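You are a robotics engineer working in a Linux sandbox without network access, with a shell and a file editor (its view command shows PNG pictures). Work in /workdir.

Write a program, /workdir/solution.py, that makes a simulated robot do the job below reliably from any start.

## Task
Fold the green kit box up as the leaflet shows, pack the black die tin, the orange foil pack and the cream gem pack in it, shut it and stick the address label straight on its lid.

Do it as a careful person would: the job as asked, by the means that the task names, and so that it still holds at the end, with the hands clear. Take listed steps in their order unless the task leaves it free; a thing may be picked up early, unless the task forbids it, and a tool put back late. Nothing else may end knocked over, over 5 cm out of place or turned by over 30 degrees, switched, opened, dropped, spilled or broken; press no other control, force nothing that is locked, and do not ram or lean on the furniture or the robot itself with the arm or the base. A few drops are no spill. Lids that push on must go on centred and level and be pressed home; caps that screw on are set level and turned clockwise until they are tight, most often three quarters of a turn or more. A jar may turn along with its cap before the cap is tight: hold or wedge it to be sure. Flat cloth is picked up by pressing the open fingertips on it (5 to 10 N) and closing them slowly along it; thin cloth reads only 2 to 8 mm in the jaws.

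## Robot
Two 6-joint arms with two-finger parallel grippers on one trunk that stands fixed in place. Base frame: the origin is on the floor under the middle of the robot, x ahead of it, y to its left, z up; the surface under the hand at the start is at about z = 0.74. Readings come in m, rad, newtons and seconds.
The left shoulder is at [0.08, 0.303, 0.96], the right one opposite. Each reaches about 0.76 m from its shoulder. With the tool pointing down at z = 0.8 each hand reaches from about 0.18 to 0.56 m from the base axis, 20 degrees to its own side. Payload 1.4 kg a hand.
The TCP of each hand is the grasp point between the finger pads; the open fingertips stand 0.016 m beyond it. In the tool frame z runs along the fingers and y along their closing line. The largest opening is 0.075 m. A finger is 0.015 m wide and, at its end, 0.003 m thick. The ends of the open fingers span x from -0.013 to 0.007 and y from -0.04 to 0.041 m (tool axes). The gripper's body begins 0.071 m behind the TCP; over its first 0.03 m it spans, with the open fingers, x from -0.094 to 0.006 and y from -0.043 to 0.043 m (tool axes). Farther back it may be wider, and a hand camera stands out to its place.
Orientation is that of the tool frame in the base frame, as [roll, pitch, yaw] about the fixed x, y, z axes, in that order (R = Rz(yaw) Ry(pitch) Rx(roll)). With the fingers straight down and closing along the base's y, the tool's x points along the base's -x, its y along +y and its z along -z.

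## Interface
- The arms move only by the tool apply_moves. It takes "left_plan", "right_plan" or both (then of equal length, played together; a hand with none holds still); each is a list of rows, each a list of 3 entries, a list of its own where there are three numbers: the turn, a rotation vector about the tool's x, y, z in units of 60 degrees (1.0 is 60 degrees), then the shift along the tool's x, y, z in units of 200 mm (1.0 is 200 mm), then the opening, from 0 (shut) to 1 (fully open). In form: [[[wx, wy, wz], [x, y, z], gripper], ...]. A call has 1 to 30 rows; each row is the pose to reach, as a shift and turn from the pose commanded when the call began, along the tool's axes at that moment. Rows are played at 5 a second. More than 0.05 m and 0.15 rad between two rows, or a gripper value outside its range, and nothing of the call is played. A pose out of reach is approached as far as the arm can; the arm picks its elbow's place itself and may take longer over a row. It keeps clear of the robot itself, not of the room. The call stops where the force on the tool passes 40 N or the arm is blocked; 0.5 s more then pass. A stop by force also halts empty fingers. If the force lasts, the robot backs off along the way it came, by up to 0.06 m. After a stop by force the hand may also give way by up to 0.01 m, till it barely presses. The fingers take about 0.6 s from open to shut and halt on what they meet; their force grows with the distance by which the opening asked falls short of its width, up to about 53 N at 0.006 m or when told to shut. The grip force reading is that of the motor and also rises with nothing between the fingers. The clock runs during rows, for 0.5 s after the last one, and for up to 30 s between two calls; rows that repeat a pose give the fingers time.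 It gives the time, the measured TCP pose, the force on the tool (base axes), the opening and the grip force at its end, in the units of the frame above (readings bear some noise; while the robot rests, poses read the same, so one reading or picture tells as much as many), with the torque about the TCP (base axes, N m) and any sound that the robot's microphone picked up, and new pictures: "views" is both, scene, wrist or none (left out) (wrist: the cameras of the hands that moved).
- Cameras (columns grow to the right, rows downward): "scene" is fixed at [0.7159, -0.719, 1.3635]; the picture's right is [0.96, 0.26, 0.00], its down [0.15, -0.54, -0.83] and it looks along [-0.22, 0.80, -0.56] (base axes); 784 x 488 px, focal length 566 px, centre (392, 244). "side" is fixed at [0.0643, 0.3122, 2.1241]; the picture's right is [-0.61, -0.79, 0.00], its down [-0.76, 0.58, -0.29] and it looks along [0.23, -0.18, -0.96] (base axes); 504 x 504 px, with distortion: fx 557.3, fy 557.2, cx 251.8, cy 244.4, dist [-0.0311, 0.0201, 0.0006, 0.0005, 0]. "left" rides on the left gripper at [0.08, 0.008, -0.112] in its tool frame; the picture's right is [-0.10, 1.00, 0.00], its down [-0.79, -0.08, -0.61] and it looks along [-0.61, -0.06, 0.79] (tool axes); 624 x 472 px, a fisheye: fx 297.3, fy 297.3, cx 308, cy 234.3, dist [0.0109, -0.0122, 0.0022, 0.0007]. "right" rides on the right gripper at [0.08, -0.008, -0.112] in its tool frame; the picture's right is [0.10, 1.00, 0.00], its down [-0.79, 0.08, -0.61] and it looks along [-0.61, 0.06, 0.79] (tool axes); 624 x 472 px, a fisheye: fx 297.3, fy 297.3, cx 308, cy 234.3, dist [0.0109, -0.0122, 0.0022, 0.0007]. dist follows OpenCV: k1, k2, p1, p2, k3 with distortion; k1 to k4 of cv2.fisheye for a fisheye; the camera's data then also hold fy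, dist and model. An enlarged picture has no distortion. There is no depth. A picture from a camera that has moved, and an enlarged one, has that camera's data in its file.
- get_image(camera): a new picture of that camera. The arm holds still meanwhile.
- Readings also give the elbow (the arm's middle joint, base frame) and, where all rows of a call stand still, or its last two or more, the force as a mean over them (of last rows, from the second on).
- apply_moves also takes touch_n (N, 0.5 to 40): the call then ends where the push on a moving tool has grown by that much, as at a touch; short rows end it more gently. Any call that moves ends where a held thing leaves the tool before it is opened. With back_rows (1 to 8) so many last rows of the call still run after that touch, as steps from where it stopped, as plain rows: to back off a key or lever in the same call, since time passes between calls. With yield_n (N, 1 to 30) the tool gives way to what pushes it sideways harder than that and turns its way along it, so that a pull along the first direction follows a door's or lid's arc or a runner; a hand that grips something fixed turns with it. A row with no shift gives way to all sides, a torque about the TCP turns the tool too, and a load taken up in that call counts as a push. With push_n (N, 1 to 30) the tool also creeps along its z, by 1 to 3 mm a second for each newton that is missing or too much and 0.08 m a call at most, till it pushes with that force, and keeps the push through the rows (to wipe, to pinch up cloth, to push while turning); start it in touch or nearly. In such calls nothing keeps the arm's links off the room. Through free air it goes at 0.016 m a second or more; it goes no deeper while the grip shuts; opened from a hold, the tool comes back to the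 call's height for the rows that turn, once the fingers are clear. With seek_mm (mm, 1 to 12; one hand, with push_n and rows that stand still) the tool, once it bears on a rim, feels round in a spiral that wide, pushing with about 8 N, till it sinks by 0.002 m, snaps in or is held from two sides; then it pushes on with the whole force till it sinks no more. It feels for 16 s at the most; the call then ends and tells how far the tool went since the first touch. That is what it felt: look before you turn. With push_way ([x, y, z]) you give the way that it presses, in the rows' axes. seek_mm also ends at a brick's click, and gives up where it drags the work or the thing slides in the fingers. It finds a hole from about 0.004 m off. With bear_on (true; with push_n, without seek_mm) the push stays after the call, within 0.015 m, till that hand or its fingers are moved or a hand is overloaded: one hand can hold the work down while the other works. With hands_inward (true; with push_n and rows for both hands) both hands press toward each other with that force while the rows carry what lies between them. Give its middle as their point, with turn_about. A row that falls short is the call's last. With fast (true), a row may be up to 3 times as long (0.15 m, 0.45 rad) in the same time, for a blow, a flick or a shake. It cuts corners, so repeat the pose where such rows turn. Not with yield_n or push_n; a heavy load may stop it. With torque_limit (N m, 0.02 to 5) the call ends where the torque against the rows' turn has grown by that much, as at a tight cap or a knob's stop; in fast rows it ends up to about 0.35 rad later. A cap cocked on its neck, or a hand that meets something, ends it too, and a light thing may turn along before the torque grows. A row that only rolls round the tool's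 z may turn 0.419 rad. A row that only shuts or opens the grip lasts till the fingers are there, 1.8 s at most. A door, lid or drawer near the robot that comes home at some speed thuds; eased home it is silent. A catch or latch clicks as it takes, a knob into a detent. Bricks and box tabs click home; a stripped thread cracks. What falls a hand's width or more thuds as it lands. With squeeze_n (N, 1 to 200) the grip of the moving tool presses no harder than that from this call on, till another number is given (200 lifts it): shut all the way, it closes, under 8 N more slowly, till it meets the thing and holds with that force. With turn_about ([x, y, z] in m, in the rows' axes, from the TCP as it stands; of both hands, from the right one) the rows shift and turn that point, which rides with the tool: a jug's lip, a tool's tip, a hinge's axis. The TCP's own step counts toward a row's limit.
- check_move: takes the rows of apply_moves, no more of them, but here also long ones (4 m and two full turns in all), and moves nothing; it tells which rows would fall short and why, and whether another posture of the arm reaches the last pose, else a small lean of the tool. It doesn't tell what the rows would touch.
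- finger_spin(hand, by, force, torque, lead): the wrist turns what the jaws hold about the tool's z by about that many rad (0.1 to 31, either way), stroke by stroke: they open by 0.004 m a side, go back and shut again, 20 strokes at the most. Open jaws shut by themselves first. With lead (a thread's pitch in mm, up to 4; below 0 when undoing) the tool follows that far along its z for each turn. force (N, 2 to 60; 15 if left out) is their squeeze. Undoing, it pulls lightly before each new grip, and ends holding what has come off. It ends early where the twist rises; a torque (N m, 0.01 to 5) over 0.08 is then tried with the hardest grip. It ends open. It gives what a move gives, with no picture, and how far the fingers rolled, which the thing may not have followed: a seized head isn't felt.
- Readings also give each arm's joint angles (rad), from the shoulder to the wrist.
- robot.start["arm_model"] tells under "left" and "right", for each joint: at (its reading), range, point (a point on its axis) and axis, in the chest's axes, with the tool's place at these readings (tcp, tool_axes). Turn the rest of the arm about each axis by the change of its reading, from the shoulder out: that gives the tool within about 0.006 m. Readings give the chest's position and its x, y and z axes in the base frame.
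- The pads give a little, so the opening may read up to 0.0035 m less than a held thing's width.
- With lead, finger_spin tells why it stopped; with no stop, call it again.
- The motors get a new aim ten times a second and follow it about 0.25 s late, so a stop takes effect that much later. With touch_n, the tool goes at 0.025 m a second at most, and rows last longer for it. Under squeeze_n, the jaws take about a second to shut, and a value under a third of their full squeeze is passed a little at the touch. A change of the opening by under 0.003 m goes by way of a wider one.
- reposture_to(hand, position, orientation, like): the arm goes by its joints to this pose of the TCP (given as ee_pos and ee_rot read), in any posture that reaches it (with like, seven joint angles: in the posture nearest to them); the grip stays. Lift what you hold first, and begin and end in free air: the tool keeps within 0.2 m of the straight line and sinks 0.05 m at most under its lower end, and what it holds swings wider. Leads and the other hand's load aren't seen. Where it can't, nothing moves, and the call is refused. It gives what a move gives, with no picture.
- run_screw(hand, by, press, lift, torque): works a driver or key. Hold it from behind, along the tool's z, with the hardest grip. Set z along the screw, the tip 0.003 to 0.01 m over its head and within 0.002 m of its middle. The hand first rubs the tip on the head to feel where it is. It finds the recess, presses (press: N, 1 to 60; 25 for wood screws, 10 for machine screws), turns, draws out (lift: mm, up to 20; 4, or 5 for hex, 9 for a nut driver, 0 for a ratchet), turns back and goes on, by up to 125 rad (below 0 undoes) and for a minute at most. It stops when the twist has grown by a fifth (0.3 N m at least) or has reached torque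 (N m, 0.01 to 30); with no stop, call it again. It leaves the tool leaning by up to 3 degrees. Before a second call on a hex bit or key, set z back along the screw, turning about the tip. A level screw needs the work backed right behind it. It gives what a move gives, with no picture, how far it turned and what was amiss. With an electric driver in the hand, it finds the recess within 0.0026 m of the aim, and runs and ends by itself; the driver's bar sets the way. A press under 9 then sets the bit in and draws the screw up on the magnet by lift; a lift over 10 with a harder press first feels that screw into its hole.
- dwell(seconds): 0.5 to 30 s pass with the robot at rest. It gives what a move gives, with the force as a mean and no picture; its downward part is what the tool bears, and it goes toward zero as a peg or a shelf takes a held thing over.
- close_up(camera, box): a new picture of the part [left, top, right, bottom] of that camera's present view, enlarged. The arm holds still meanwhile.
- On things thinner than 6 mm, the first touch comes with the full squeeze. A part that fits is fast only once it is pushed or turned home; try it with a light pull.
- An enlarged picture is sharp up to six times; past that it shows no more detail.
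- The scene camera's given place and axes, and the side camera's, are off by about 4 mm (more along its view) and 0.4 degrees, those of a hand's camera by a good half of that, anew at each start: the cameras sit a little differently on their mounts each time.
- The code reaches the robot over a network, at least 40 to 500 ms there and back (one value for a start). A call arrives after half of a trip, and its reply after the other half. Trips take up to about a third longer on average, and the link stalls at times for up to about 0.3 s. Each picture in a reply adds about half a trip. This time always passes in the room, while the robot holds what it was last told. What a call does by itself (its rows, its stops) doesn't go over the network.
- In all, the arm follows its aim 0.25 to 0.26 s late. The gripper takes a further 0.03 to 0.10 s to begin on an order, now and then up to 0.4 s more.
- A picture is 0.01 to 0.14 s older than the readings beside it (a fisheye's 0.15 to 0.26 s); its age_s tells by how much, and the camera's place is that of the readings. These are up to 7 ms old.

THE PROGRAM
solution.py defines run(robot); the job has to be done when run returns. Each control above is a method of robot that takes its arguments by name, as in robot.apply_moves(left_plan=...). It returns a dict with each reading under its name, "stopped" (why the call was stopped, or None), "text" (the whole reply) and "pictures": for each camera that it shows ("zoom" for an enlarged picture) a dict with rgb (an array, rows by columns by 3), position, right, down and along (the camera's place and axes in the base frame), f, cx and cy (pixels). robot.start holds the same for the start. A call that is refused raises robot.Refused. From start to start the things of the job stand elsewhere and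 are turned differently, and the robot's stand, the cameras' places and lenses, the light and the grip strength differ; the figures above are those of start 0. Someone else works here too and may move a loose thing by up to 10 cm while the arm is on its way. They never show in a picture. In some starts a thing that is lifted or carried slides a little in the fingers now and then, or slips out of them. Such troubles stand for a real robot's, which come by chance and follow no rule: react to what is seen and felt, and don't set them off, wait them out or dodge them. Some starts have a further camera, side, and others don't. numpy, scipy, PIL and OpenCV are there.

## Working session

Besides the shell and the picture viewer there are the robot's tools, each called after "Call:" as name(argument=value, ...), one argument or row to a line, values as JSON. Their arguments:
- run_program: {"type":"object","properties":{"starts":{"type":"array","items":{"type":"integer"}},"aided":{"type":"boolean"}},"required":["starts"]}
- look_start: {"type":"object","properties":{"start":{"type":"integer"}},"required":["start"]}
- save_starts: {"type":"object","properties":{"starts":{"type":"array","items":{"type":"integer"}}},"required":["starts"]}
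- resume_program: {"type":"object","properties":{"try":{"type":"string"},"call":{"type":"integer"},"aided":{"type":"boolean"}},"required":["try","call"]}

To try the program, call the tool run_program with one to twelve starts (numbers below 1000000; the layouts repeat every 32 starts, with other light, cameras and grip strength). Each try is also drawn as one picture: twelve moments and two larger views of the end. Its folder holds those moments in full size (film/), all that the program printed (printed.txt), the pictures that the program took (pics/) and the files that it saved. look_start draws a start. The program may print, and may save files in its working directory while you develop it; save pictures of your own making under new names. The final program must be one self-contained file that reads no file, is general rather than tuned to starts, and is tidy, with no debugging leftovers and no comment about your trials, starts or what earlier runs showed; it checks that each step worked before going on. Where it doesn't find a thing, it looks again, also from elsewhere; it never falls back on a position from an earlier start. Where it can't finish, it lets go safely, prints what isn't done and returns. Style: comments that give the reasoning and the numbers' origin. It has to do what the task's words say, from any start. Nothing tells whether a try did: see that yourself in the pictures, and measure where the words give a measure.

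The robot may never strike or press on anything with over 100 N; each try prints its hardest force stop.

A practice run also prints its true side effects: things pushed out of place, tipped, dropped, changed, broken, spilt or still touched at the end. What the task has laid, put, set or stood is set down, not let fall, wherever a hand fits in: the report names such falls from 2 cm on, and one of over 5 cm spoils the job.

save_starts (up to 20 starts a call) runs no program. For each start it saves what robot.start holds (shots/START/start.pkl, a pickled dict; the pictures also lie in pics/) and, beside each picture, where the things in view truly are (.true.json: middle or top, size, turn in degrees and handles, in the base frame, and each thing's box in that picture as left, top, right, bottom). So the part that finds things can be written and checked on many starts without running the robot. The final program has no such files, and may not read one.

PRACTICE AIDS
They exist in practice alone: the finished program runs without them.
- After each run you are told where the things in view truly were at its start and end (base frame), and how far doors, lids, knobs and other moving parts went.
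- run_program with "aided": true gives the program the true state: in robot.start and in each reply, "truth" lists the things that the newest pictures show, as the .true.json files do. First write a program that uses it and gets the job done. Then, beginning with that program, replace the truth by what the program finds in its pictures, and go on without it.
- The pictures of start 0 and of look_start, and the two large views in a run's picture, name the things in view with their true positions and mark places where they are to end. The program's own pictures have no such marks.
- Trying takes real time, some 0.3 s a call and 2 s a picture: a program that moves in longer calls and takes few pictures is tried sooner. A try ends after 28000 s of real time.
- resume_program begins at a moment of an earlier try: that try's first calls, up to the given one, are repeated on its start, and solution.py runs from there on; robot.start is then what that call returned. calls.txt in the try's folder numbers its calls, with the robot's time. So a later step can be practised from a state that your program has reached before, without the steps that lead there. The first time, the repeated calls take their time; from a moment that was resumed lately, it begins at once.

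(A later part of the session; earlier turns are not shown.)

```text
truly, parts that move: green kit box right inner wall turns from 90 (shut) to 0 (open) degrees: 0 at the start, -0.1 to 139.4 on the way, 94.2 at the end; green kit box right wall top turns from 90 (shut) to 0 (open) degrees: 0 at the start, -1 to 90.9 on the way, 85.1 at the end; green kit box left front ear turns from 90 (shut) to 0 (open) degrees: -0 at the start, -52 to 163 on the way, 89.6 at the end; green kit box right outer wall turns from 90 (shut) to 0 (open) degrees: 0 at the start, -0.1 to 90.4 on the way, 89.6 at the end; green kit box right back ear turns from 90 (shut) to 0 (open) degrees: 0 at the start, 0 to 153.6 on the way, 89.5 at the end; green kit box front wall turns from 90 (shut) to 0 (open) degrees: 0 at the start, 0 to 153.1 on the way, 90.4 at the end; green kit box left outer wall turns from 90 (shut) to 0 (open) degrees: 0 at the start, -0.1 to 90.4 on the way, 89.6 at the end; green kit box right front ear turns from 90 (shut) to 0 (open) degrees: -0 at the start, -52 to 165.1 on the way, 89.6 at the end

start 16: the program ran to its end; ended at 899 s after 599 calls; force stops 0; side effects: none; picture: runs/099_start16/film.png
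truly, at the start (base frame, m): green kit box middle [0.45, 0.116, 0.741], turned 163.0 degrees; black die tin middle [0.313, 0.606, 0.757], turned 56.0 degrees; green kit box inside top [0.448, 0.112, 0.743], turned 163.0 degrees; orange foil pack middle [0.388, 0.548, 0.758], turned 53.0 degrees; cream gem pack middle [0.46, 0.493, 0.757], turned 49.0 degrees; address label middle [0.34, -0.242, 0.815], turned -125.0 degrees; green kit box right lid wing middle [0.287, -0.035, 0.741], turned to 0.0 degrees (shut 90.0, open 0.0); green kit box right back ear middle [0.305, 0.06, 0.741], turned to 0.0 degrees (shut 90.0, open 0.0); green kit box lid middle [0.395, -0.067, 0.741], turned to 0.0 degrees (shut 90.0, open 0.0); green kit box back wall middle [0.422, 0.024, 0.741], turned to -0.0 degrees (shut 90.0, open 0.0); green kit box right front ear middle [0.359, 0.242, 0.741], turned to -0.0 degrees (shut 90.0, open 0.0); green kit box right outer wall middle [0.322, 0.154, 0.741], turned to 0.0 degrees (shut 90.0, open 0.0); green kit box right wall top middle [0.286, 0.165, 0.741], turned to 0.0 degrees (shut 90.0, open 0.0); green kit box tuck flap middle [0.369, -0.153, 0.741], turned to -0.0 degrees (shut 90.0, open 0.0); green kit box right inner wall middle [0.25, 0.175, 0.741], turned to 0.0 degrees (shut 90.0, open 0.0); kit goods board middle [0.388, 0.548, 0.744], turned 53.0 degrees
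truly, at the end (base frame, m): green kit box middle [0.477, -0.019, 0.741], turned -131.0 degrees; black die tin middle [0.466, -0.032, 0.751], turned -131.0 degrees; green kit box inside top [0.48, -0.022, 0.743], turned -131.0 degrees; orange foil pack middle [0.5, -0.059, 0.752], turned -131.0 degrees; cream gem pack middle [0.518, 0.029, 0.751], turned 130.0 degrees; address label middle [0.34, -0.242, 0.815], turned -125.0 degrees; label feeder middle [0.372, -0.263, 0.777], turned -125.0 degrees; green kit box right lid wing middle [0.454, -0.113, 0.871], turned to 91.0 degrees (shut 90.0, open 0.0); green kit box right wall top middle [0.415, -0.091, 0.811], turned to 83.0 degrees (shut 90.0, open 0.0); green kit box right back ear middle [0.443, -0.116, 0.777], turned to 89.6 degrees (shut 90.0, open 0.0); green kit box right outer wall middle [0.413, -0.093, 0.776], turned to 89.6 degrees (shut 90.0, open 0.0); green kit box right inner wall middle [0.417, -0.088, 0.777], turned to 96.4 degrees (shut 90.0, open 0.0); green kit box left front ear middle [0.511, 0.077, 0.777], turned to 89.8 degrees (shut 90.0, open 0.0); green kit box right front ear middle [0.387, -0.066, 0.777], turned to 89.5 degrees (shut 90.0, open 0.0); green kit box front wall middle [0.428, 0.024, 0.776], turned to 83.9 degrees (shut 90.0, open 0.0); green kit box left wall top middle [0.54, 0.053, 0.811], turned to 84.6 degrees (shut 90.0, open 0.0)
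truly, parts that move: green kit box right lid wing turns from 90 (shut) to 0 (open) degrees: 0 at the start, 0 to 161 on the way, 91 at the end; green kit box right back ear turns from 90 (shut) to 0 (open) degrees: 0 at the start, 0 to 151.5 on the way, 89.6 at the end; green kit box lid turns from 90 (shut) to 0 (open) degrees: 0 at the start, -4.4 to 22.5 on the way, 2.5 at the end; green kit box back wall turns from 90 (shut) to 0 (open) degrees: -0 at the start, -0.2 to 86.4 on the way, 83.8 at the end; green kit box right front ear turns from 90 (shut) to 0 (open) degrees: -0 at the start, -26.3 to 165.6 on the way, 89.5 at the end; green kit box right outer wall turns from 90 (shut) to 0 (open) degrees: 0 at the start, -0.1 to 90.4 on the way, 89.6 at the end; green kit box right wall top turns from 90 (shut) to 0 (open) degrees: 0 at the start, -1.4 to 85.1 on the way, 83 at the end; green kit box tuck flap turns from 90 (shut) to 0 (open) degrees: -0 at the start, -0.8 to 114.5 on the way, 43.6 at the end

start 32: the program ran to its end; ended at 442 s after 240 calls; force stops 1, the hardest at 40 N; side effects: kit box is still touched; kit box right back ear is still touched; picture: runs/099_start32/film.png
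truly, at the start (base frame, m): green kit box middle [0.503, 0.025, 0.741], turned 60.0 degrees; black die tin middle [0.539, 0.431, 0.757], turned -96.0 degrees; green kit box inside top [0.5, 0.027, 0.743], turned 60.0 degrees; orange foil pack middle [0.446, 0.447, 0.758], turned -100.0 degrees; cream gem pack middle [0.357, 0.462, 0.757], turned -103.0 degrees; address label middle [0.499, -0.299, 0.815], turned -83.0 degrees; label feeder middle [0.537, -0.294, 0.777], turned -83.0 degrees; green kit box left inner wall middle [0.4, -0.156, 0.741], turned to 0.0 degrees (shut 90.0, open 0.0); kit goods board middle [0.446, 0.447, 0.744], turned -100.0 degrees; green kit box left wall top middle [0.418, -0.124, 0.741], turned to 0.0 degrees (shut 90.0, open 0.0); green kit box left outer wall middle [0.437, -0.091, 0.741], turned to 0.0 degrees (shut 90.0, open 0.0); green kit box left front ear middle [0.524, -0.129, 0.741], turned to -0.0 degrees (shut 90.0, open 0.0); green kit box left back ear middle [0.36, -0.035, 0.741], turned to 0.0 degrees (shut 90.0, open 0.0)
truly, at the end (base frame, m): green kit box middle [0.393, 0.1, 0.742], turned -91.0 degrees; black die tin middle [0.539, 0.431, 0.757], turned -96.0 degrees; green kit box inside top [0.397, 0.1, 0.743], turned -91.0 degrees; orange foil pack middle [0.446, 0.447, 0.758], turned -100.0 degrees; cream gem pack middle [0.357, 0.462, 0.757], turned -103.0 degrees; address label middle [0.499, -0.299, 0.815], turned -83.0 degrees; green kit box right back ear middle [0.487, 0.004, 0.769], turned to 89.1 degrees (shut 90.0, open 0.0); green kit box front wall middle [0.331, 0.101, 0.776], turned to 88.1 degrees (shut 90.0, open 0.0); green kit box left front ear middle [0.36, 0.197, 0.776], turned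 to 88.2 degrees (shut 90.0, open 0.0); green kit box left outer wall middle [0.395, 0.233, 0.742], turned to 0.4 degrees (shut 90.0, open 0.0); green kit box back wall middle [0.489, 0.099, 0.742], turned to -0.0 degrees (shut 90.0, open 0.0); green kit box right outer wall middle [0.391, -0.033, 0.742], turned to 0.1 degrees (shut 90.0, open 0.0); green kit box right lid wing middle [0.582, -0.015, 0.742], turned to 0.4 degrees (shut 90.0, open 0.0); green kit box right front ear middle [0.357, 0.004, 0.776], turned to 85.4 degrees (shut 90.0, open 0.0); green kit box right wall top middle [0.391, -0.07, 0.742], turned to -0.9 degrees (shut 90.0, open 0.0); green kit box left back ear middle [0.489, 0.195, 0.769], turned to 87.6 degrees (shut 90.0, open 0.0)
truly, parts that move: green kit box left inner wall turns from 90 (shut) to 0 (open) degrees: 0 at the start, 0 to 41 on the way, 15.6 at the end; green kit box left wall top turns from 90 (shut) to 0 (open) degrees: 0 at the start, -0.7 to 0.7 on the way, -0.6 at the end; green kit box left outer wall turns from 90 (shut) to 0 (open) degrees: 0 at the start, -0.1 to 0.4 on the way, 0.4 at the end; green kit box left front ear turns from 90 (shut) to 0 (open) degrees: -0 at the start, -47.6 to 172 on the way, 88.2 at the end; green kit box left back ear turns from 90 (shut) to 0 (open) degrees: 0 at the start, 0 to 153 on the way, 87.6 at the end; green kit box right lid wing turns from 90 (shut) to 0 (open) degrees: 0 at the start, 0 to 0.5 on the way, 0.4 at the end; green kit box lid turns from 90 (shut) to 0 (open) degrees: 0 at the start, 0 to 0.1 on the way, 0 at the end; green kit box tuck flap turns from 90 (shut) to 0 (open) degrees: -0 at the start, -0 to -0 on the way, 0 at the end

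start 3: the program ran to its end; ended at 792 s after 530 calls; force stops 0; side effects: none; picture: runs/099_start3/film.png
truly, at the start (base frame, m): green kit box middle [0.371, -0.043, 0.741], turned -143.0 degrees; black die tin middle [0.471, 0.326, 0.757], turned -73.0 degrees; green kit box inside top [0.373, -0.047, 0.743], turned -143.0 degrees; orange foil pack middle [0.378, 0.305, 0.758], turned -77.0 degrees; cream gem pack middle [0.29, 0.285, 0.757], turned -81.0 degrees; address label middle [0.404, -0.398, 0.815], turned -91.0 degrees; kit goods board middle [0.378, 0.305, 0.744], turned -77.0 degrees; green kit box right front ear middle [0.216, -0.04, 0.741], turned to -0.0 degrees (shut 90.0, open 0.0); green kit box right outer wall middle [0.264, -0.123, 0.741], turned to 0.0 degrees (shut 90.0, open 0.0); green kit box right wall top middle [0.234, -0.145, 0.741], turned to 0.0 degrees (shut 90.0, open 0.0); green kit box left front ear middle [0.413, 0.106, 0.741], turned to -0.0 degrees (shut 90.0, open 0.0); green kit box front wall middle [0.314, 0.033, 0.741], turned to 0.0 degrees (shut 90.0, open 0.0); green kit box right inner wall middle [0.204, -0.167, 0.741], turned to 0.0 degrees (shut 90.0, open 0.0); green kit box right back ear middle [0.329, -0.193, 0.741], turned to 0.0 degrees (shut 90.0, open 0.0); green kit box back wall middle [0.428, -0.121, 0.741], turned to -0.0 degrees (shut 90.0, open 0.0); green kit box left outer wall middle [0.478, 0.036, 0.741], turned to 0.0 degrees (shut 90.0, open 0.0)
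truly, at the end (base frame, m): green kit box middle [0.489, -0.108, 0.741], turned -137.0 degrees; black die tin middle [0.479, -0.117, 0.751], turned 43.0 degrees; green kit box inside top [0.492, -0.111, 0.743], turned -137.0 degrees; orange foil pack middle [0.504, -0.153, 0.752], turned 43.0 degrees; cream gem pack middle [0.535, -0.066, 0.751], turned 122.0 degrees; address label middle [0.404, -0.398, 0.815], turned -91.0 degrees; green kit box right lid wing middle [0.451, -0.196, 0.868], turned to 86.9 degrees (shut 90.0, open 0.0); green kit box right wall top middle [0.42, -0.173, 0.811], turned to 88.6 degrees (shut 90.0, open 0.0); label feeder middle [0.442, -0.398, 0.777], turned -91.0 degrees; green kit box right back ear middle [0.446, -0.2, 0.777], turned to 89.5 degrees (shut 90.0, open 0.0); green kit box right outer wall middle [0.418, -0.175, 0.776], turned to 89.6 degrees (shut 90.0, open 0.0); green kit box right inner wall middle [0.423, -0.17, 0.777], turned to 90.8 degrees (shut 90.0, open 0.0); green kit box right front ear middle [0.397, -0.149, 0.774], turned to 89.6 degrees (shut 90.0, open 0.0); green kit box front wall middle [0.447, -0.063, 0.776], turned to 91.1 degrees (shut 90.0, open 0.0); green kit box left front ear middle [0.535, -0.018, 0.774], turned to 89.6 degrees (shut 90.0, open 0.0); green kit box left wall top middle [0.558, -0.042, 0.811], turned to 89.8 degrees (shut 90.0, open 0.0)
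truly, parts that move: green kit box right front ear turns from 90 (shut) to 0 (open) degrees: -0 at the start, -51.2 to 166.6 on the way, 89.6 at the end; green kit box right outer wall turns from 90 (shut) to 0 (open) degrees: 0 at the start, -0.1 to 90.4 on the way, 89.6 at the end; green kit box right wall top turns from 90 (shut) to 0 (open) degrees: 0 at the start, 0 to 89.3 on the way, 88.6 at the end; green kit box left front ear turns from 90 (shut) to 0 (open) degrees: -0 at the start, -51.2 to 164.2 on the way, 89.6 at the end; green kit box front wall turns from 90 (shut) to 0 (open) degrees: 0 at the start, 0 to 153 on the way, 91.1 at the end; green kit box right inner wall turns from 90 (shut) to 0 (open) degrees: 0 at the start, 0 to 139.2 on the way, 90.8 at the end; green kit box right back ear turns from 90 (shut) to 0 (open) degrees: 0 at the start, 0 to 154.1 on the way, 89.5 at the end; green kit box back wall turns from 90 (shut) to 0 (open) degrees: -0 at the start, -0.1 to 88.7 on the way, 84.3 at the end

start 36: the program ran to its end; ended at 827 s after 543 calls; force stops 0; side effects: none; picture: runs/099_start36/film.png
truly, at the start (base frame, m): green kit box middle [0.495, -0.141, 0.741], turned 95.0 degrees; black die tin middle [0.392, 0.43, 0.757], turned 28.0 degrees; green kit box inside top [0.491, -0.141, 0.743], turned 95.0 degrees; orange foil pack middle [0.432, 0.344, 0.758], turned 25.0 degrees; cream gem pack middle [0.469, 0.262, 0.757], turned 21.0 degrees; address label middle [0.384, -0.495, 0.815], turned -75.0 degrees; green kit box right lid wing middle [0.296, -0.044, 0.741], turned to 0.0 degrees (shut 90.0, open 0.0); green kit box right back ear middle [0.391, -0.026, 0.741], turned to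 0.0 degrees (shut 90.0, open 0.0); green kit box right inner wall middle [0.478, 0.067, 0.741], turned to 0.0 degrees (shut 90.0, open 0.0); green kit box lid middle [0.305, -0.156, 0.741], turned to 0.0 degrees (shut 90.0, open 0.0); green kit box tuck flap middle [0.215, -0.164, 0.741], turned to -0.0 degrees (shut 90.0, open 0.0); green kit box right wall top middle [0.481, 0.029, 0.741], turned to 0.0 degrees (shut 90.0, open 0.0); green kit box right outer wall middle [0.484, -0.008, 0.741], turned to 0.0 degrees (shut 90.0, open 0.0); green kit box back wall middle [0.399, -0.149, 0.741], turned to -0.0 degrees (shut 90.0, open 0.0); kit goods board middle [0.432, 0.344, 0.744], turned 25.0 degrees; green kit box left lid wing middle [0.314, -0.269, 0.741], turned to 0.0 degrees (shut 90.0, open 0.0)
truly, at the end (base frame, m): green kit box middle [0.422, -0.052, 0.741], turned -107.0 degrees; black die tin middle [0.415, -0.066, 0.751], turned -108.0 degrees; green kit box inside top [0.426, -0.053, 0.743], turned -107.0 degrees; orange foil pack middle [0.455, -0.087, 0.752], turned -108.0 degrees; cream gem pack middle [0.452, 0.004, 0.751], turned 153.0 degrees; address label middle [0.384, -0.495, 0.815], turned -75.0 degrees; green kit box right lid wing middle [0.421, -0.142, 0.86], turned to 90.1 degrees (shut 90.0, open 0.0); green kit box right wall top middle [0.394, -0.143, 0.811], turned to 88.2 degrees (shut 90.0, open 0.0); green kit box right outer wall middle [0.393, -0.146, 0.776], turned to 89.6 degrees (shut 90.0, open 0.0); green kit box right front ear middle [0.361, -0.132, 0.775], turned to 89.5 degrees (shut 90.0, open 0.0); green kit box right inner wall middle [0.395, -0.139, 0.777], turned to 91.2 degrees (shut 90.0, open 0.0);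 green kit box right back ear middle [0.429, -0.154, 0.777], turned to 89.6 degrees (shut 90.0, open 0.0); green kit box left front ear middle [0.418, 0.049, 0.775], turned to 89.5 degrees (shut 90.0, open 0.0); green kit box left wall top middle [0.45, 0.039, 0.811], turned to 88.2 degrees (shut 90.0, open 0.0); green kit box tuck flap middle [0.425, -0.053, 0.933], turned to 57.2 degrees (shut 90.0, open 0.0); green kit box left lid wing middle [0.473, 0.026, 0.86], turned to 84.9 degrees (shut 90.0, open 0.0)
truly, parts that move: green kit box right lid wing turns from 90 (shut) to 0 (open) degrees: 0 at the start, 0 to 159.4 on the way, 90.1 at the end; green kit box right back ear turns from 90 (shut) to 0 (open) degrees: 0 at the start, 0 to 149.7 on the way, 89.6 at the end; green kit box right inner wall turns from 90 (shut) to 0 (open) degrees: 0 at the start, 0 to 138.7 on the way, 91.2 at the end; green kit box lid turns from 90 (shut) to 0 (open) degrees: 0 at the start, -5.9 to 30.1 on the way, 28 at the end; green kit box tuck flap turns from 90 (shut) to 0 (open) degrees: -0 at the start, -0.3 to 110.7 on the way, 57.2 at the end; green kit box right wall top turns from 90 (shut) to 0 (open) degrees: 0 at the start, -0.9 to 90.1 on the way, 88.2 at the end; green kit box right outer wall turns from 90 (shut) to 0 (open) degrees: 0 at the start, -0.1 to 90.4 on the way, 89.6 at the end; green kit box back wall turns from 90 (shut) to 0 (open) degrees: -0 at the start, -0.1 to 88.1 on the way, 84.2 at the end

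start 8: the program ran to its end; ended at 517 s after 279 calls; force stops 0; side effects: kit box right side is still touched; picture: runs/099_start8/film.png
truly, at the start (base frame, m): green kit box middle [0.382, -0.088, 0.741], turned -123.0 degrees; black die tin middle [0.44, 0.419, 0.757], turned 1.0 degrees; green kit box inside top [0.385, -0.091, 0.743], turned -123.0 degrees; orange foil pack middle [0.435, 0.324, 0.758], turned -3.0 degrees; cream gem pack middle [0.43, 0.234, 0.757], turned -7.0 degrees; address label middle [0.437, -0.481, 0.815], turned -91.0 degrees; green kit box front wall middle [0.302, -0.036, 0.741], turned to 0.0 degrees (shut 90.0, open 0.0); green kit box right front ear middle [0.236, -0.139, 0.741], turned to -0.0 degrees (shut 90.0, open 0.0); green kit box right outer wall middle [0.309, -0.2, 0.741], turned to 0.0 degrees (shut 90.0, open 0.0); green kit box right wall top middle [0.289, -0.232, 0.741], turned to 0.0 degrees (shut 90.0, open 0.0); kit goods board middle [0.435, 0.324, 0.744], turned -3.0 degrees; green kit box left front ear middle [0.37, 0.066, 0.741], turned to -0.0 degrees (shut 90.0, open 0.0); green kit box back wall middle [0.463, -0.141, 0.741], turned to -0.0 degrees (shut 90.0, open 0.0); green kit box right back ear middle [0.394, -0.243, 0.741], turned to 0.0 degrees (shut 90.0, open 0.0); green kit box right inner wall middle [0.268, -0.263, 0.741], turned to 0.0 degrees (shut 90.0, open 0.0); green kit box left outer wall middle [0.455, 0.023, 0.741], turned to 0.0 degrees (shut 90.0, open 0.0)
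truly, at the end (base frame, m): green kit box middle [0.382, -0.084, 0.742], turned -94.0 degrees; black die tin middle [0.44, 0.419, 0.757], turned 1.0 degrees; green kit box inside top [0.386, -0.084, 0.743], turned -94.0 degrees; orange foil pack middle [0.435, 0.324, 0.758], turned -3.0 degrees; cream gem pack middle [0.43, 0.234, 0.757], turned -7.0 degrees; address label middle [0.437, -0.481, 0.815], turned -91.0 degrees; green kit box right outer wall middle [0.372, -0.217, 0.741], turned to -0.1 degrees (shut 90.0, open 0.0); green kit box right wall top middle [0.369, -0.254, 0.741], turned to 1.1 degrees (shut 90.0, open 0.0); green kit box right front ear middle [0.34, -0.177, 0.775], turned to 89.0 degrees (shut 90.0, open 0.0); green kit box right inner wall middle [0.366, -0.29, 0.751], turned to 14.7 degrees (shut 90.0, open 0.0); green kit box right back ear middle [0.449, -0.186, 0.783], turned to 85.9 degrees (shut 90.0, open 0.0); green kit box left inner wall middle [0.398, 0.122, 0.75], turned to 14.5 degrees (shut 90.0, open 0.0); green kit box left wall top middle [0.395, 0.086, 0.742], turned to -0.8 degrees (shut 90.0, open 0.0); green kit box left front ear middle [0.355, 0.015, 0.775], turned to 85.6 degrees (shut 90.0, open 0.0); green kit box front wall middle [0.32, -0.079, 0.776], turned to 88.9 degrees (shut 90.0, open 0.0); green kit box left outer wall middle [0.392, 0.048, 0.742], turned to 0.1 degrees (shut 90.0, open 0.0)
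truly, parts that move: green kit box front wall turns from 90 (shut) to 0 (open) degrees: 0 at the start, 0 to 155.7 on the way, 88.9 at the end; green kit box right front ear turns from 90 (shut) to 0 (open) degrees: -0 at the start, -60.4 to 165.5 on the way, 89 at the end; green kit box right outer wall turns from 90 (shut) to 0 (open) degrees: 0 at the start, -0.1 to 0.3 on the way, -0.1 at the end; green kit box right wall top turns from 90 (shut) to 0 (open) degrees: 0 at the start, -1.3 to 1.1 on the way, 1.1 at the end; green kit box left front ear turns from 90 (shut) to 0 (open) degrees: -0 at the start, -60.4 to 165.9 on the way, 85.6 at the end; green kit box back wall turns from 90 (shut) to 0 (open) degrees: -0 at the start, -0.2 to 31.7 on the way, 31.4 at the end; green kit box right back ear turns from 90 (shut) to 0 (open) degrees: 0 at the start, 0 to 149.7 on the way, 85.9 at the end; green kit box right inner wall turns from 90 (shut) to 0 (open) degrees: 0 at the start, 0 to 40.1 on the way, 14.7 at the end

start 13: the program ran to its end; ended at 945 s after 580 calls; force stops 0; side effects: none; picture: runs/099_start13/film.png
truly, at the start (base frame, m): green kit box middle [0.301, 0.021, 0.741], turned -123.0 degrees; black die tin middle [0.251, 0.459, 0.757], turned 81.0 degrees; green kit box inside top [0.305, 0.019, 0.743], turned -123.0 degrees; orange foil pack middle [0.343, 0.438, 0.758], turned 77.0 degrees; cream gem pack middle [0.431, 0.418, 0.757], turned 74.0 degrees; address label middle [0.356, -0.331, 0.815], turned -76.0 degrees; label feeder middle [0.393, -0.322, 0.777], turned -76.0 degrees; kit goods board middle [0.343, 0.438, 0.744], turned 77.0 degrees; green kit box right lid wing middle [0.4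, -0.177, 0.741], turned to 0.0 degrees (shut 90.0, open 0.0); green kit box left front ear middle [0.289, 0.176, 0.741], turned to -0.0 degrees (shut 90.0, open 0.0); green kit box right back ear middle [0.314, -0.133, 0.741], turned to 0.0 degrees (shut 90.0, open 0.0); green kit box left inner wall middle [0.415, 0.196, 0.741], turned to 0.0 degrees (shut 90.0, open 0.0); green kit box right inner wall middle [0.188, -0.153, 0.741], turned to 0.0 degrees (shut 90.0, open 0.0); green kit box left wall top middle [0.394, 0.164, 0.741], turned to 0.0 degrees (shut 90.0, open 0.0); green kit box left outer wall middle [0.374, 0.133, 0.741], turned to 0.0 degrees (shut 90.0, open 0.0); green kit box right wall top middle [0.208, -0.122, 0.741], turned to 0.0 degrees (shut 90.0, open 0.0)
truly, at the end (base frame, m): green kit box middle [0.464, -0.083, 0.741], turned -146.0 degrees; black die tin middle [0.457, -0.088, 0.751], turned -146.0 degrees; green kit box inside top [0.467, -0.086, 0.743], turned -146.0 degrees; orange foil pack middle [0.475, -0.128, 0.752], turned -146.0 degrees; cream gem pack middle [0.522, -0.051, 0.751], turned -58.0 degrees; address label middle [0.356, -0.331, 0.815], turned -76.0 degrees; green kit box right lid wing middle [0.413, -0.163, 0.868], turned to 89.2 degrees (shut 90.0, open 0.0); green kit box right wall top middle [0.386, -0.137, 0.811], turned to 89.5 degrees (shut 90.0, open 0.0); label feeder middle [0.393, -0.322, 0.777], turned -76.0 degrees; green kit box right back ear middle [0.407, -0.168, 0.777], turned to 89.5 degrees (shut 90.0, open 0.0); green kit box right outer wall middle [0.383, -0.139, 0.776], turned to 89.6 degrees (shut 90.0, open 0.0); green kit box right inner wall middle [0.389, -0.135, 0.777], turned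 to 89.9 degrees (shut 90.0, open 0.0); green kit box right front ear middle [0.366, -0.109, 0.775], turned to 89.5 degrees (shut 90.0, open 0.0); green kit box lid middle [0.5, -0.135, 0.87], turned to 10.8 degrees (shut 90.0, open 0.0); green kit box tuck flap middle [0.482, -0.108, 0.945], turned to 53.5 degrees (shut 90.0, open 0.0); green kit box back wall middle [0.501, -0.136, 0.776], turned to 84.4 degrees (shut 90.0, open 0.0)
truly, parts that move: green kit box right lid wing turns from 90 (shut) to 0 (open) degrees: 0 at the start, 0 to 157.8 on the way, 89.2 at the end; green kit box left front ear turns from 90 (shut) to 0 (open) degrees: -0 at the start, -59.1 to 166 on the way, 89.5 at the end; green kit box right back ear turns from 90 (shut) to 0 (open) degrees: 0 at the start, 0 to 151.1 on the way, 89.5 at the end; green kit box left inner wall turns from 90 (shut) to 0 (open) degrees: 0 at the start, 0 to 137.7 on the way, 88.6 at the end; green kit box right inner wall turns from 90 (shut) to 0 (open) degrees: 0 at the start, 0 to 139.6 on the way, 89.9 at the end; green kit box left wall top turns from 90 (shut) to 0 (open) degrees: 0 at the start, -1.1 to 91.5 on the way, 90.8 at the end; green kit box left outer wall turns from 90 (shut) to 0 (open) degrees: 0 at the start, -0.1 to 90.4 on the way, 89.6 at the end; green kit box right wall top turns from 90 (shut) to 0 (open) degrees: 0 at the start, -1 to 90.7 on the way, 89.5 at the end

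start 18: the program ran to its end; ended at 129 s after 104 calls; force stops 3, the hardest at 48 N; side effects: none; picture: runs/099_start18/film.png
truly, at the start (base frame, m): green kit box middle [0.41, 0.061, 0.741], turned -141.0 degrees; black die tin middle [0.44, 0.338, 0.757], turned -147.0 degrees; green kit box inside top [0.412, 0.058, 0.743], turned -141.0 degrees; orange foil pack middle [0.394, 0.421, 0.758], turned -151.0 degrees; cream gem pack middle [0.351, 0.5, 0.757], turned -155.0 degrees; address label middle [0.382, -0.333, 0.815], turned -58.0 degrees; label feeder middle [0.414, -0.313, 0.777], turned -58.0 degrees; kit goods board middle [0.394, 0.421, 0.744], turned -151.0 degrees; green kit box left front ear middle [0.447, 0.211, 0.741], turned to -0.0 degrees (shut 90.0, open 0.0); green kit box front wall middle [0.35, 0.136, 0.741], turned to 0.0 degrees (shut 90.0, open 0.0); green kit box right lid wing middle [0.441, -0.159, 0.741], turned to 0.0 degrees (shut 90.0, open 0.0); green kit box left outer wall middle [0.514, 0.144, 0.741], turned to 0.0 degrees (shut 90.0, open 0.0); green kit box right front ear middle [0.255, 0.059, 0.741], turned to -0.0 degrees (shut 90.0, open 0.0); green kit box left wall top middle [0.544, 0.167, 0.741], turned to 0.0 degrees (shut 90.0, open 0.0); green kit box left inner wall middle [0.573, 0.191, 0.741], turned to 0.0 degrees (shut 90.0, open 0.0); green kit box right back ear middle [0.373, -0.089, 0.741], turned to 0.0 degrees (shut 90.0, open 0.0)
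truly, at the end (base frame, m): green kit box middle [0.394, 0.02, 0.741], turned -90.0 degrees; black die tin middle [0.427, 0.342, 0.757], turned -151.0 degrees; green kit box inside top [0.398, 0.02, 0.743], turned -90.0 degrees; orange foil pack middle [0.385, 0.428, 0.758], turned -155.0 degrees; cream gem pack middle [0.347, 0.509, 0.757], turned -158.0 degrees; address label middle [0.382, -0.333, 0.815], turned -58.0 degrees; green kit box right inner wall middle [0.394, -0.189, 0.742], turned to 0.1 degrees (shut 90.0, open 0.0); green kit box left inner wall middle [0.394, 0.228, 0.742], turned to -0.0 degrees (shut 90.0, open 0.0); green kit box left wall top middle [0.394, 0.19, 0.742], turned to 0.1 degrees (shut 90.0, open 0.0); green kit box right wall top middle [0.394, -0.151, 0.742], turned to 0.5 degrees (shut 90.0, open 0.0); green kit box left outer wall middle [0.394, 0.153, 0.742], turned to 0.0 degrees (shut 90.0, open 0.0); green kit box right outer wall middle [0.394, -0.113, 0.742], turned to 0.0 degrees (shut 90.0, open 0.0); label feeder middle [0.414, -0.313, 0.777], turned -58.0 degrees; green kit box left front ear middle [0.299, 0.142, 0.742], turned to 0.3 degrees (shut 90.0, open 0.0); green kit box right front ear middle [0.299, -0.103, 0.742], turned to 0.4 degrees (shut 90.0, open 0.0); green kit box left back ear middle [0.489, 0.142, 0.742], turned to 0.2 degrees (shut 90.0, open 0.0)
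truly, parts that move: green kit box left front ear turns from 90 (shut) to 0 (open) degrees: -0 at the start, -0 to 0.3 on the way, 0.3 at the end; green kit box front wall turns from 90 (shut) to 0 (open) degrees: 0 at the start, 0 to 0.2 on the way, 0.2 at the end; green kit box right lid wing turns from 90 (shut) to 0 (open) degrees: 0 at the start, 0 to 0.6 on the way, 0.6 at the end; green kit box left outer wall turns from 90 (shut) to 0 (open) degrees: 0 at the start, 0 to 0.1 on the way, 0 at the end; green kit box right front ear turns from 90 (shut) to 0 (open) degrees: -0 at the start, -0 to 0.4 on the way, 0.4 at the end; green kit box left wall top turns from 90 (shut) to 0 (open) degrees: 0 at the start, 0 to 0.2 on the way, 0.1 at the end; green kit box left inner wall turns from 90 (shut) to 0 (open) degrees: 0 at the start, 0 to 0.1 on the way, -0 at the end; green kit box right back ear turns from 90 (shut) to 0 (open) degrees: 0 at the start, 0 to 0.1 on the way, 0 at the end

start 34: the program ran to its end; ended at 1064 s after 533 calls; force stops 0; side effects: none; picture: runs/099_start34/film.png
truly, at the start (base frame, m): green kit box middle [0.405, -0.104, 0.741], turned -62.0 degrees; black die tin middle [0.47, 0.257, 0.757], turned -145.0 degrees; green kit box inside top [0.408, -0.102, 0.743], turned -62.0 degrees; orange foil pack middle [0.421, 0.338, 0.758], turned -148.0 degrees; cream gem pack middle [0.374, 0.414, 0.757], turned -152.0 degrees; address label middle [0.477, -0.445, 0.815], turned -55.0 degrees; green kit box front wall middle [0.32, -0.149, 0.741], turned to 0.0 degrees (shut 90.0, open 0.0); green kit box left inner wall middle [0.306, 0.079, 0.741], turned to 0.0 degrees (shut 90.0, open 0.0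); green kit box left wall top middle [0.324, 0.047, 0.741], turned to 0.0 degrees (shut 90.0, open 0.0); green kit box left front ear middle [0.263, -0.041, 0.741], turned to -0.0 degrees (shut 90.0, open 0.0); green kit box left outer wall middle [0.342, 0.013, 0.741], turned to 0.0 degrees (shut 90.0, open 0.0); green kit box left back ear middle [0.43, 0.049, 0.741], turned to 0.0 degrees (shut 90.0, open 0.0); green kit box right front ear middle [0.379, -0.257, 0.741], turned to -0.0 degrees (shut 90.0, open 0.0); green kit box back wall middle [0.489, -0.058, 0.741], turned to -0.0 degrees (shut 90.0, open 0.0); green kit box right outer wall middle [0.468, -0.221, 0.741], turned to 0.0 degrees (shut 90.0, open 0.0); green kit box left lid wing middle [0.519, 0.086, 0.741], turned to 0.0 degrees (shut 90.0, open 0.0)
truly, at the end (base frame, m): green kit box middle [0.453, -0.119, 0.741], turned -139.0 degrees; black die tin middle [0.434, -0.134, 0.751], turned 40.0 degrees; green kit box inside top [0.456, -0.122, 0.743], turned -139.0 degrees; orange foil pack middle [0.47, -0.162, 0.752], turned 41.0 degrees; cream gem pack middle [0.5, -0.078, 0.751], turned -59.0 degrees; address label middle [0.477, -0.445, 0.815], turned -55.0 degrees; green kit box right lid wing middle [0.411, -0.204, 0.867], turned to 89.0 degrees (shut 90.0, open 0.0); green kit box right wall top middle [0.382, -0.182, 0.811], turned to 88.8 degrees (shut 90.0, open 0.0); green kit box right back ear middle [0.406, -0.21, 0.777], turned to 89.5 degrees (shut 90.0, open 0.0); green kit box right outer wall middle [0.379, -0.184, 0.776], turned to 89.6 degrees (shut 90.0, open 0.0); green kit box right inner wall middle [0.385, -0.18, 0.777], turned to 90.6 degrees (shut 90.0, open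 0.0); green kit box right front ear middle [0.359, -0.157, 0.775], turned to 89.5 degrees (shut 90.0, open 0.0); green kit box lid middle [0.494, -0.166, 0.87], turned to 11.9 degrees (shut 90.0, open 0.0); green kit box tuck flap middle [0.472, -0.141, 0.945], turned to 52.3 degrees (shut 90.0, open 0.0); green kit box left front ear middle [0.502, -0.031, 0.775], turned to 89.5 degrees (shut 90.0, open 0.0); green kit box back wall middle [0.496, -0.168, 0.776], turned to 84.3 degrees (shut 90.0, open 0.0)
truly, parts that move: green kit box front wall turns from 90 (shut) to 0 (open) degrees: 0 at the start, 0 to 156.2 on the way, 90.4 at the end; green kit box left inner wall turns from 90 (shut) to 0 (open) degrees: 0 at the start, 0 to 137.4 on the way, 89.3 at the end; green kit box left wall top turns from 90 (shut) to 0 (open) degrees: 0 at the start, -1 to 91.6 on the way, 90.1 at the end; green kit box left front ear turns from 90 (shut) to 0 (open) degrees: -0 at the start, -62.2 to 162.2 on the way, 89.5 at the end; green kit box left outer wall turns from 90 (shut) to 0 (open) degrees: 0 at the start, -0.1 to 90.5 on the way, 89.6 at the end; green kit box left back ear turns from 90 (shut) to 0 (open) degrees: 0 at the start, 0 to 152.8 on the way, 89.5 at the end; green kit box right front ear turns from 90 (shut) to 0 (open) degrees: -0 at the start, -62.2 to 165.9 on the way, 89.5 at the end; green kit box back wall turns from 90 (shut) to 0 (open) degrees: -0 at the start, -0.1 to 88.3 on the way, 84.3 at the end

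start 38: the program ran to its end; ended at 888 s after 574 calls; force stops 0; side effects: none; picture: runs/099_start38/film.png
truly, at the start (base frame, m): green kit box middle [0.487, -0.039, 0.741], turned 73.0 degrees; black die tin middle [0.462, 0.328, 0.757], turned -108.0 degrees; green kit box inside top [0.483, -0.038, 0.743], turned 73.0 degrees; orange foil pack middle [0.374, 0.364, 0.758], turned -112.0 degrees; cream gem pack middle [0.291, 0.398, 0.757], turned -116.0 degrees; address label middle [0.337, -0.424, 0.815], turned -112.0 degrees; label feeder middle [0.372, -0.438, 0.777], turned -112.0 degrees; green kit box right lid wing middle [0.338, 0.126, 0.741], turned to 0.0 degrees (shut 90.0, open 0.0); kit goods board middle [0.374, 0.364, 0.744], turned -112.0 degrees; green kit box right back ear middle [0.433, 0.106, 0.741], turned to 0.0 degrees (shut 90.0, open 0.0); green kit box left inner wall middle [0.425, -0.238, 0.741], turned to 0.0 degrees (shut 90.0, open 0.0); green kit box lid middle [0.305, 0.018, 0.741], turned to 0.0 degrees (shut 90.0, open 0.0); green kit box tuck flap middle [0.218, 0.045, 0.741], turned to -0.0 degrees (shut 90.0, open 0.0); green kit box right inner wall middle [0.548, 0.16, 0.741], turned to 0.0 degrees (shut 90.0, open 0.0); green kit box right wall top middle [0.537, 0.124, 0.741], turned to 0.0 degrees (shut 90.0, open 0.0); green kit box left wall top middle [0.436, -0.202, 0.741], turned to 0.0 degrees (shut 90.0, open 0.0)
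truly, at the end (base frame, m): green kit box middle [0.437, -0.048, 0.741], turned -108.0 degrees; black die tin middle [0.427, -0.06, 0.751], turned 73.0 degrees; green kit box inside top [0.44, -0.05, 0.743], turned -108.0 degrees; orange foil pack middle [0.472, -0.076, 0.752], turned 72.0 degrees; cream gem pack middle [0.449, 0.012, 0.751], turned 160.0 degrees; address label middle [0.337, -0.424, 0.815], turned -112.0 degrees; green kit box right lid wing middle [0.433, -0.139, 0.858], turned to 90.0 degrees (shut 90.0, open 0.0); green kit box right wall top middle [0.408, -0.139, 0.811], turned to 89.0 degrees (shut 90.0, open 0.0); green kit box right outer wall middle [0.407, -0.142, 0.776], turned to 89.6 degrees (shut 90.0, open 0.0); green kit box right front ear middle [0.375, -0.129, 0.775], turned to 89.5 degrees (shut 90.0, open 0.0); green kit box right inner wall middle [0.409, -0.136, 0.777], turned to 90.4 degrees (shut 90.0, open 0.0); green kit box right back ear middle [0.443, -0.15, 0.777], turned to 89.5 degrees (shut 90.0, open 0.0); green kit box tuck flap middle [0.434, -0.048, 0.925], turned to 65.8 degrees (shut 90.0, open 0.0); green kit box left front ear middle [0.433, 0.053, 0.775], turned to 89.5 degrees (shut 90.0, open 0.0); green kit box lid middle [0.483, -0.063, 0.867], turned to 25.3 degrees (shut 90.0, open 0.0); green kit box left wall top middle [0.465, 0.042, 0.811], turned to 88.8 degrees (shut 90.0, open 0.0)
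truly, parts that move: green kit box right lid wing turns from 90 (shut) to 0 (open) degrees: 0 at the start, 0 to 159.2 on the way, 90 at the end; green kit box right back ear turns from 90 (shut) to 0 (open) degrees: 0 at the start, 0 to 150.9 on the way, 89.5 at the end; green kit box left inner wall turns from 90 (shut) to 0 (open) degrees: 0 at the start, 0 to 137.2 on the way, 90.6 at the end; green kit box lid turns from 90 (shut) to 0 (open) degrees: 0 at the start, -6.2 to 41 on the way, 25.3 at the end; green kit box tuck flap turns from 90 (shut) to 0 (open) degrees: -0 at the start, -0.1 to 114.2 on the way, 65.8 at the end; green kit box right inner wall turns from 90 (shut) to 0 (open) degrees: 0 at the start, 0 to 137.5 on the way, 90.4 at the end; green kit box right wall top turns from 90 (shut) to 0 (open) degrees: 0 at the start, -1.1 to 90.5 on the way, 89 at the end; green kit box left wall top turns from 90 (shut) to 0 (open) degrees: 0 at the start, -2 to 89.8 on the way, 88.8 at the end
```

```bash
cd /workdir; for d in runs/099_*; do echo "## $d"; grep -h 'STOP\|FAILED\|REFUSED' $d/log.txt | cut -c1-200 | uniq | tail -4;  echo $(sed -n '/== pack_goods/,$p' $d/log.txt | grep ' look ' | grep -o 'flap [0-9/?-]*\|lid [0-9/?-]*' | tr '\n' ' ' | cut -c1-150); done
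```

```text
## runs/099_start12
FAILED Unfinished('the lid is not shut') ['shut_lid:1782', 'until:1226']
flap 67/? lid 2/? flap 76/? lid 9/9 flap 53/? flap 56/? lid 28/30 flap 105/62 lid 15/14 flap 124/60 lid 17/? lid 73/74 flap 104/98 lid 85/? flap 89/?
## runs/099_start13
FAILED Unfinished('the lid is not shut') ['shut_lid:1782', 'until:1226']
flap 68/? lid 6/? flap 61/? lid 13/24 flap 75/? lid 7/8 flap 55/54 flap 58/? lid 6/24 flap 80/? lid 12/11 flap 53/54
## runs/099_start16
FAILED Unfinished('the lid is not shut') ['shut_lid:1782', 'until:1226']
flap 67/? lid 75/1 flap 88/? lid 1/? flap 69/? lid 6/7 flap 65/? flap 60/? flap 54/? lid 70/? flap 94/? lid 3/2 flap 53/? lid -7/? flap 76/? lid 5/? f
## runs/099_start18
  STOP prise 1253 Blocked('stopped in row 6 (right hand): the force on the tool passed its limit at 44 N (the readings are from after the stop); the commanded pose is n
  STOP prise 1253 Blocked('stopped in row 6 (right hand): the force on the tool passed its limit at 40 N (the readings are from after the stop); the commanded pose is n
  STOP prise 1253 Blocked('stopped in row 6 (right hand): the force on the tool passed its limit at 48 N (the readings are from after the stop); the commanded pose is n
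FAILED Unfinished('the right inner wall is not lifted') ['prise_sides:1324', 'until:1226']

## runs/099_start3
FAILED Unfinished('the lid is not shut') ['shut_lid:1782', 'until:1226']
flap 67/? lid 8/? flap 60/? lid 14/24 flap 84/? lid -2/-2 flap 53/53 lid 6/? flap 76/? lid 11/? flap 52/?
## runs/099_start32
  STOP pinch 945 Blocked('stopped in row 1 (left hand): the force on the tool passed its limit at 40 N (the readings are from after the stop); the commanded pose is no
FAILED Blocked('stopped in row 1 (left hand): the force on the tool passed its limit at 40 N (the readings are from after the stop); the commanded pose is now the measured one') ['lock_right:1545', 'r

## runs/099_start33
FAILED Unfinished('the lid is not shut') ['shut_lid:1782', 'until:1226']
flap 66/? lid 129/? flap 102/? lid -1/? flap 53/? lid -0/16 flap 70/? lid 4/? flap 52/? lid -4/? flap 63/? lid 3/? flap 57/?
## runs/099_start34
FAILED Unfinished('the lid is not shut') ['shut_lid:1782', 'until:1226']
flap 66/? lid -6/18 flap 75/? lid 4/4 flap 53/? lid -1/24 flap 93/77 lid 6/8 flap 53/52 lid 10/11 flap 58/? lid 4/24 flap 80/? lid 11/12 flap 53/52
## runs/099_start36
FAILED Unfinished('the lid is not shut') ['shut_lid:1782', 'until:1226']
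lid 1/? flap 65/? lid -1/15 flap 71/? lid -0/? flap 52/? lid -4/? flap 74/? lid 10/11 flap 52/? lid 10/? flap 62/57
## runs/099_start38
FAILED Unfinished('the lid is not shut') ['shut_lid:1782', 'until:1226']
flap 67/? lid -17/? flap 76/? lid 14/14 flap 53/53 lid 22/? flap 60/60 flap 67/67 lid 25/25 flap 66/66
## runs/099_start5
  STOP press_label 2037 Blocked('stopped in row 6 (left hand): the force on the tool passed its limit at 42 N (the readings are from after the stop); the commanded pose is no
FAILED Blocked('stopped in row 6 (left hand): the force on the tool passed its limit at 42 N (the readings are from after the stop); the commanded pose is now the measured one') ['stick_label:61', 'st
lid 1/? flap 65/? lid -2/? flap 74/? lid 13/12 flap 52/? lid 113/25 flap 69/74 lid 114/? flap 110/?
## runs/099_start8
FAILED Unfinished('the back wall does not come upright') ['lock_right:1545', 'raise_back_wall:1436']
```

```bash
cd /workdir; sed -n '/== pack_goods/,/== shut/p' runs/099_start33/log.txt | grep -v ' pinch \| release ' | head -20 | cut -c1-170; sed -n '/== prepare_lid/,/== shut/p' runs/099_start33/log.txt | head -12 | cut -c1-190; echo; sed -n '/== prepare_lid/,/== shut/p' runs/099_start38/log.txt | head -12 | cut -c1-190
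```

```text
== pack_goods call 458 t 714
  . 461 fold_flap L (-68,64,128) e(-0.7,1.9,-2.6) r0 F(-0,5,5) w2.2
  . 462 fold_flap R (15,87,238) e(0.3,-2.2,0.8) r0 F(2,-7,-1) w0.0
  . 463 fold_flap R (15,32,226) e(-0.2,2.1,-0.4) r0 F(-1,7,5) w0.0
  . 464 fold_flap R (15,18,179) e(1.4,1.8,-0.1) r1 F(0,-0,5) w0.0
  . 466 fold_flap R (15,42,240) e(1,0.8,-0.1) r1 F(2,-5,-1) w0.0
  . 467 fold_flap R (205,-35,130) e(-1,1.1,1) r0 F(-1,-0,1) w0.0
 look 473 0.59 963 (396,13,-91) err (1.4,-7.5,9.1) flap 66/? Rfrontear 81/90 Rwalltop 94/90 Rinner 92/90
  . 476 hold_front R (38,-61,49) e(2.1,-1.3,-2.1) r1 F(2,-1,14) w2.4
 look 480 0.61 918 (397,13,-91) err (1.2,-7.6,7.5) front 90/90 Rfrontear 80/90 Rwalltop 94/90 Rinner 94/90
  . 481 fold_wing L (-137,91,130) e(0.4,-1.6,-1) r0 F(-1,4,-1) w0.0
  . 482 fold_wing L (-128,34,131) e(2,-5.3,0.1) r2 F(-1,6,-1) w0.0
  . 483 fold_wing L (-97,18,134) e(3.1,-0.6,0.9) r1 F(-1,1,-0) w0.0
  . 484 fold_wing L (-68,34,138) e(1,2,2.5) r1 F(-3,-3,0) w0.0
  . 485 fold_wing L (-46,55,136) e(-4.4,4.3,1.9) r2 F(-3,-5,1) w0.0
  . 487 fold_wing L (-149,39,135) e(-0.6,0.8,0.5) r0 F(0,-3,1) w0.0
 look 493 0.63 1096 (399,13,-92) err (1.4,-8.8,7.8) Rfrontear 81/90 Rwalltop 94/90 Rinner 93/90 Lwing 88/87
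  . 496 hold_front L (-38,-62,49) e(-0.9,-1,-1.3) r1 F(-1,-0,13) w2.4
 look 500 0.68 792 (399,14,-92) err (1.4,-10,5.7) front 88/91 Rwalltop 94/90 Lbackear 81/90
  . 501 fold_wing R (137,93,130) e(-1.3,-1.6,0.4) r0 F(1,4,-2) w0.0
== prepare_lid call 513 t 815
  . 514 tuck_lid R (30,86,215) e(2.2,-1.9,2) r1 F(-0,2,2) w0.0
  . 515 tuck_lid R (30,-44,138) e(1.9,1.7,-2.8) r1 F(1,1,1) w0.0
  . 516 tuck_lid L (-93,16,92) e(-1.5,2.2,-0.5) r0 F(-0,2,1) w73.6
  . 517 tuck_lid L (-93,16,70) e(5.9,4.7,6.3) r3 F(-0,-2,6) w73.8
  . 518 tuck_lid L (-93,16,72) e(-2.6,13,-5.8) r5 F(-0,-2,16) w74.4
  . 519 tuck_lid R (-35,-73,154) e(-0.4,-1.6,-0.9) r0 F(4,-3,-0) w0.0
  . 520 tuck_lid R (-35,-42,109) e(3.1,13,2.8) r3 F(-2,0,1) w0.0
  . 521 tuck_lid R (-35,-51,78) e(1.4,17,7.4) r5 F(2,-1,3) w0.0 L (-93,16,72) e(-0.7,18,-5) r4 F(-7,-0,14) w73.4
  . 522 tuck_lid R (200,-80,140) e(-1.5,0.7,0.2) r0 F(1,-3,-1) w0.0
 look 526 0.24 365 (399,-18,-114) err (-11,-20,24) front 88/104 lid 129/? flap 102/? Rfrontear 82/90 Rwalltop 94/89 Lbackear 84/90 Lwing 88/57
  . 527 tuck_lid L (-93,16,72) e(-1.2,3.4,-13) r1 F(-3,1,7) w73.6

== prepare_lid call 484 t 755
  . 485 tuck_lid R (30,87,215) e(1.6,0.9,1.2) r1 F(-0,-0,2) w0.0
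  . 486 tuck_lid R (30,-44,137) e(4.9,1.5,-3.3) r1 F(-1,2,1) w0.0
  . 487 tuck_lid L (-93,16,92) e(-0.4,0.5,0.2) r1 F(-1,-0,2) w73.8
  . 488 tuck_lid L (-93,16,70) e(6.1,3.4,5.6) r2 F(-1,-0,6) w74.1
  . 489 tuck_lid L (-93,16,72) e(-4.6,11,-5.1) r5 F(1,1,14) w74.6
  . 490 tuck_lid R (-35,-73,154) e(-0.4,-1.5,0.1) r0 F(3,-4,-1) w0.0
  . 491 tuck_lid R (-35,-42,109) e(3.9,12,1.5) r3 F(-0,-2,-1) w0.0
  . 492 tuck_lid R (-35,-51,78) e(-0.8,23,14) r6 F(2,1,5) w0.0 L (-93,16,72) e(-5.2,3.6,-4.7) r2 F(-6,-7,17) w74.0
  . 493 tuck_lid R (200,-80,140) e(-0.2,0.9,-1.2) r0 F(1,-4,-1) w0.0
 look 497 0.35 721 (405,-38,-100) err (0.3,-3.6,13) front 87/84 back 88/84 lid -17/? flap 76/? Rfrontear 83/90 Rwalltop 92/89 Lwing 88/69
  . 498 tuck_lid L (-93,16,72) e(2.9,2.1,-13) r1 F(-5,-4,5) w74.0
```

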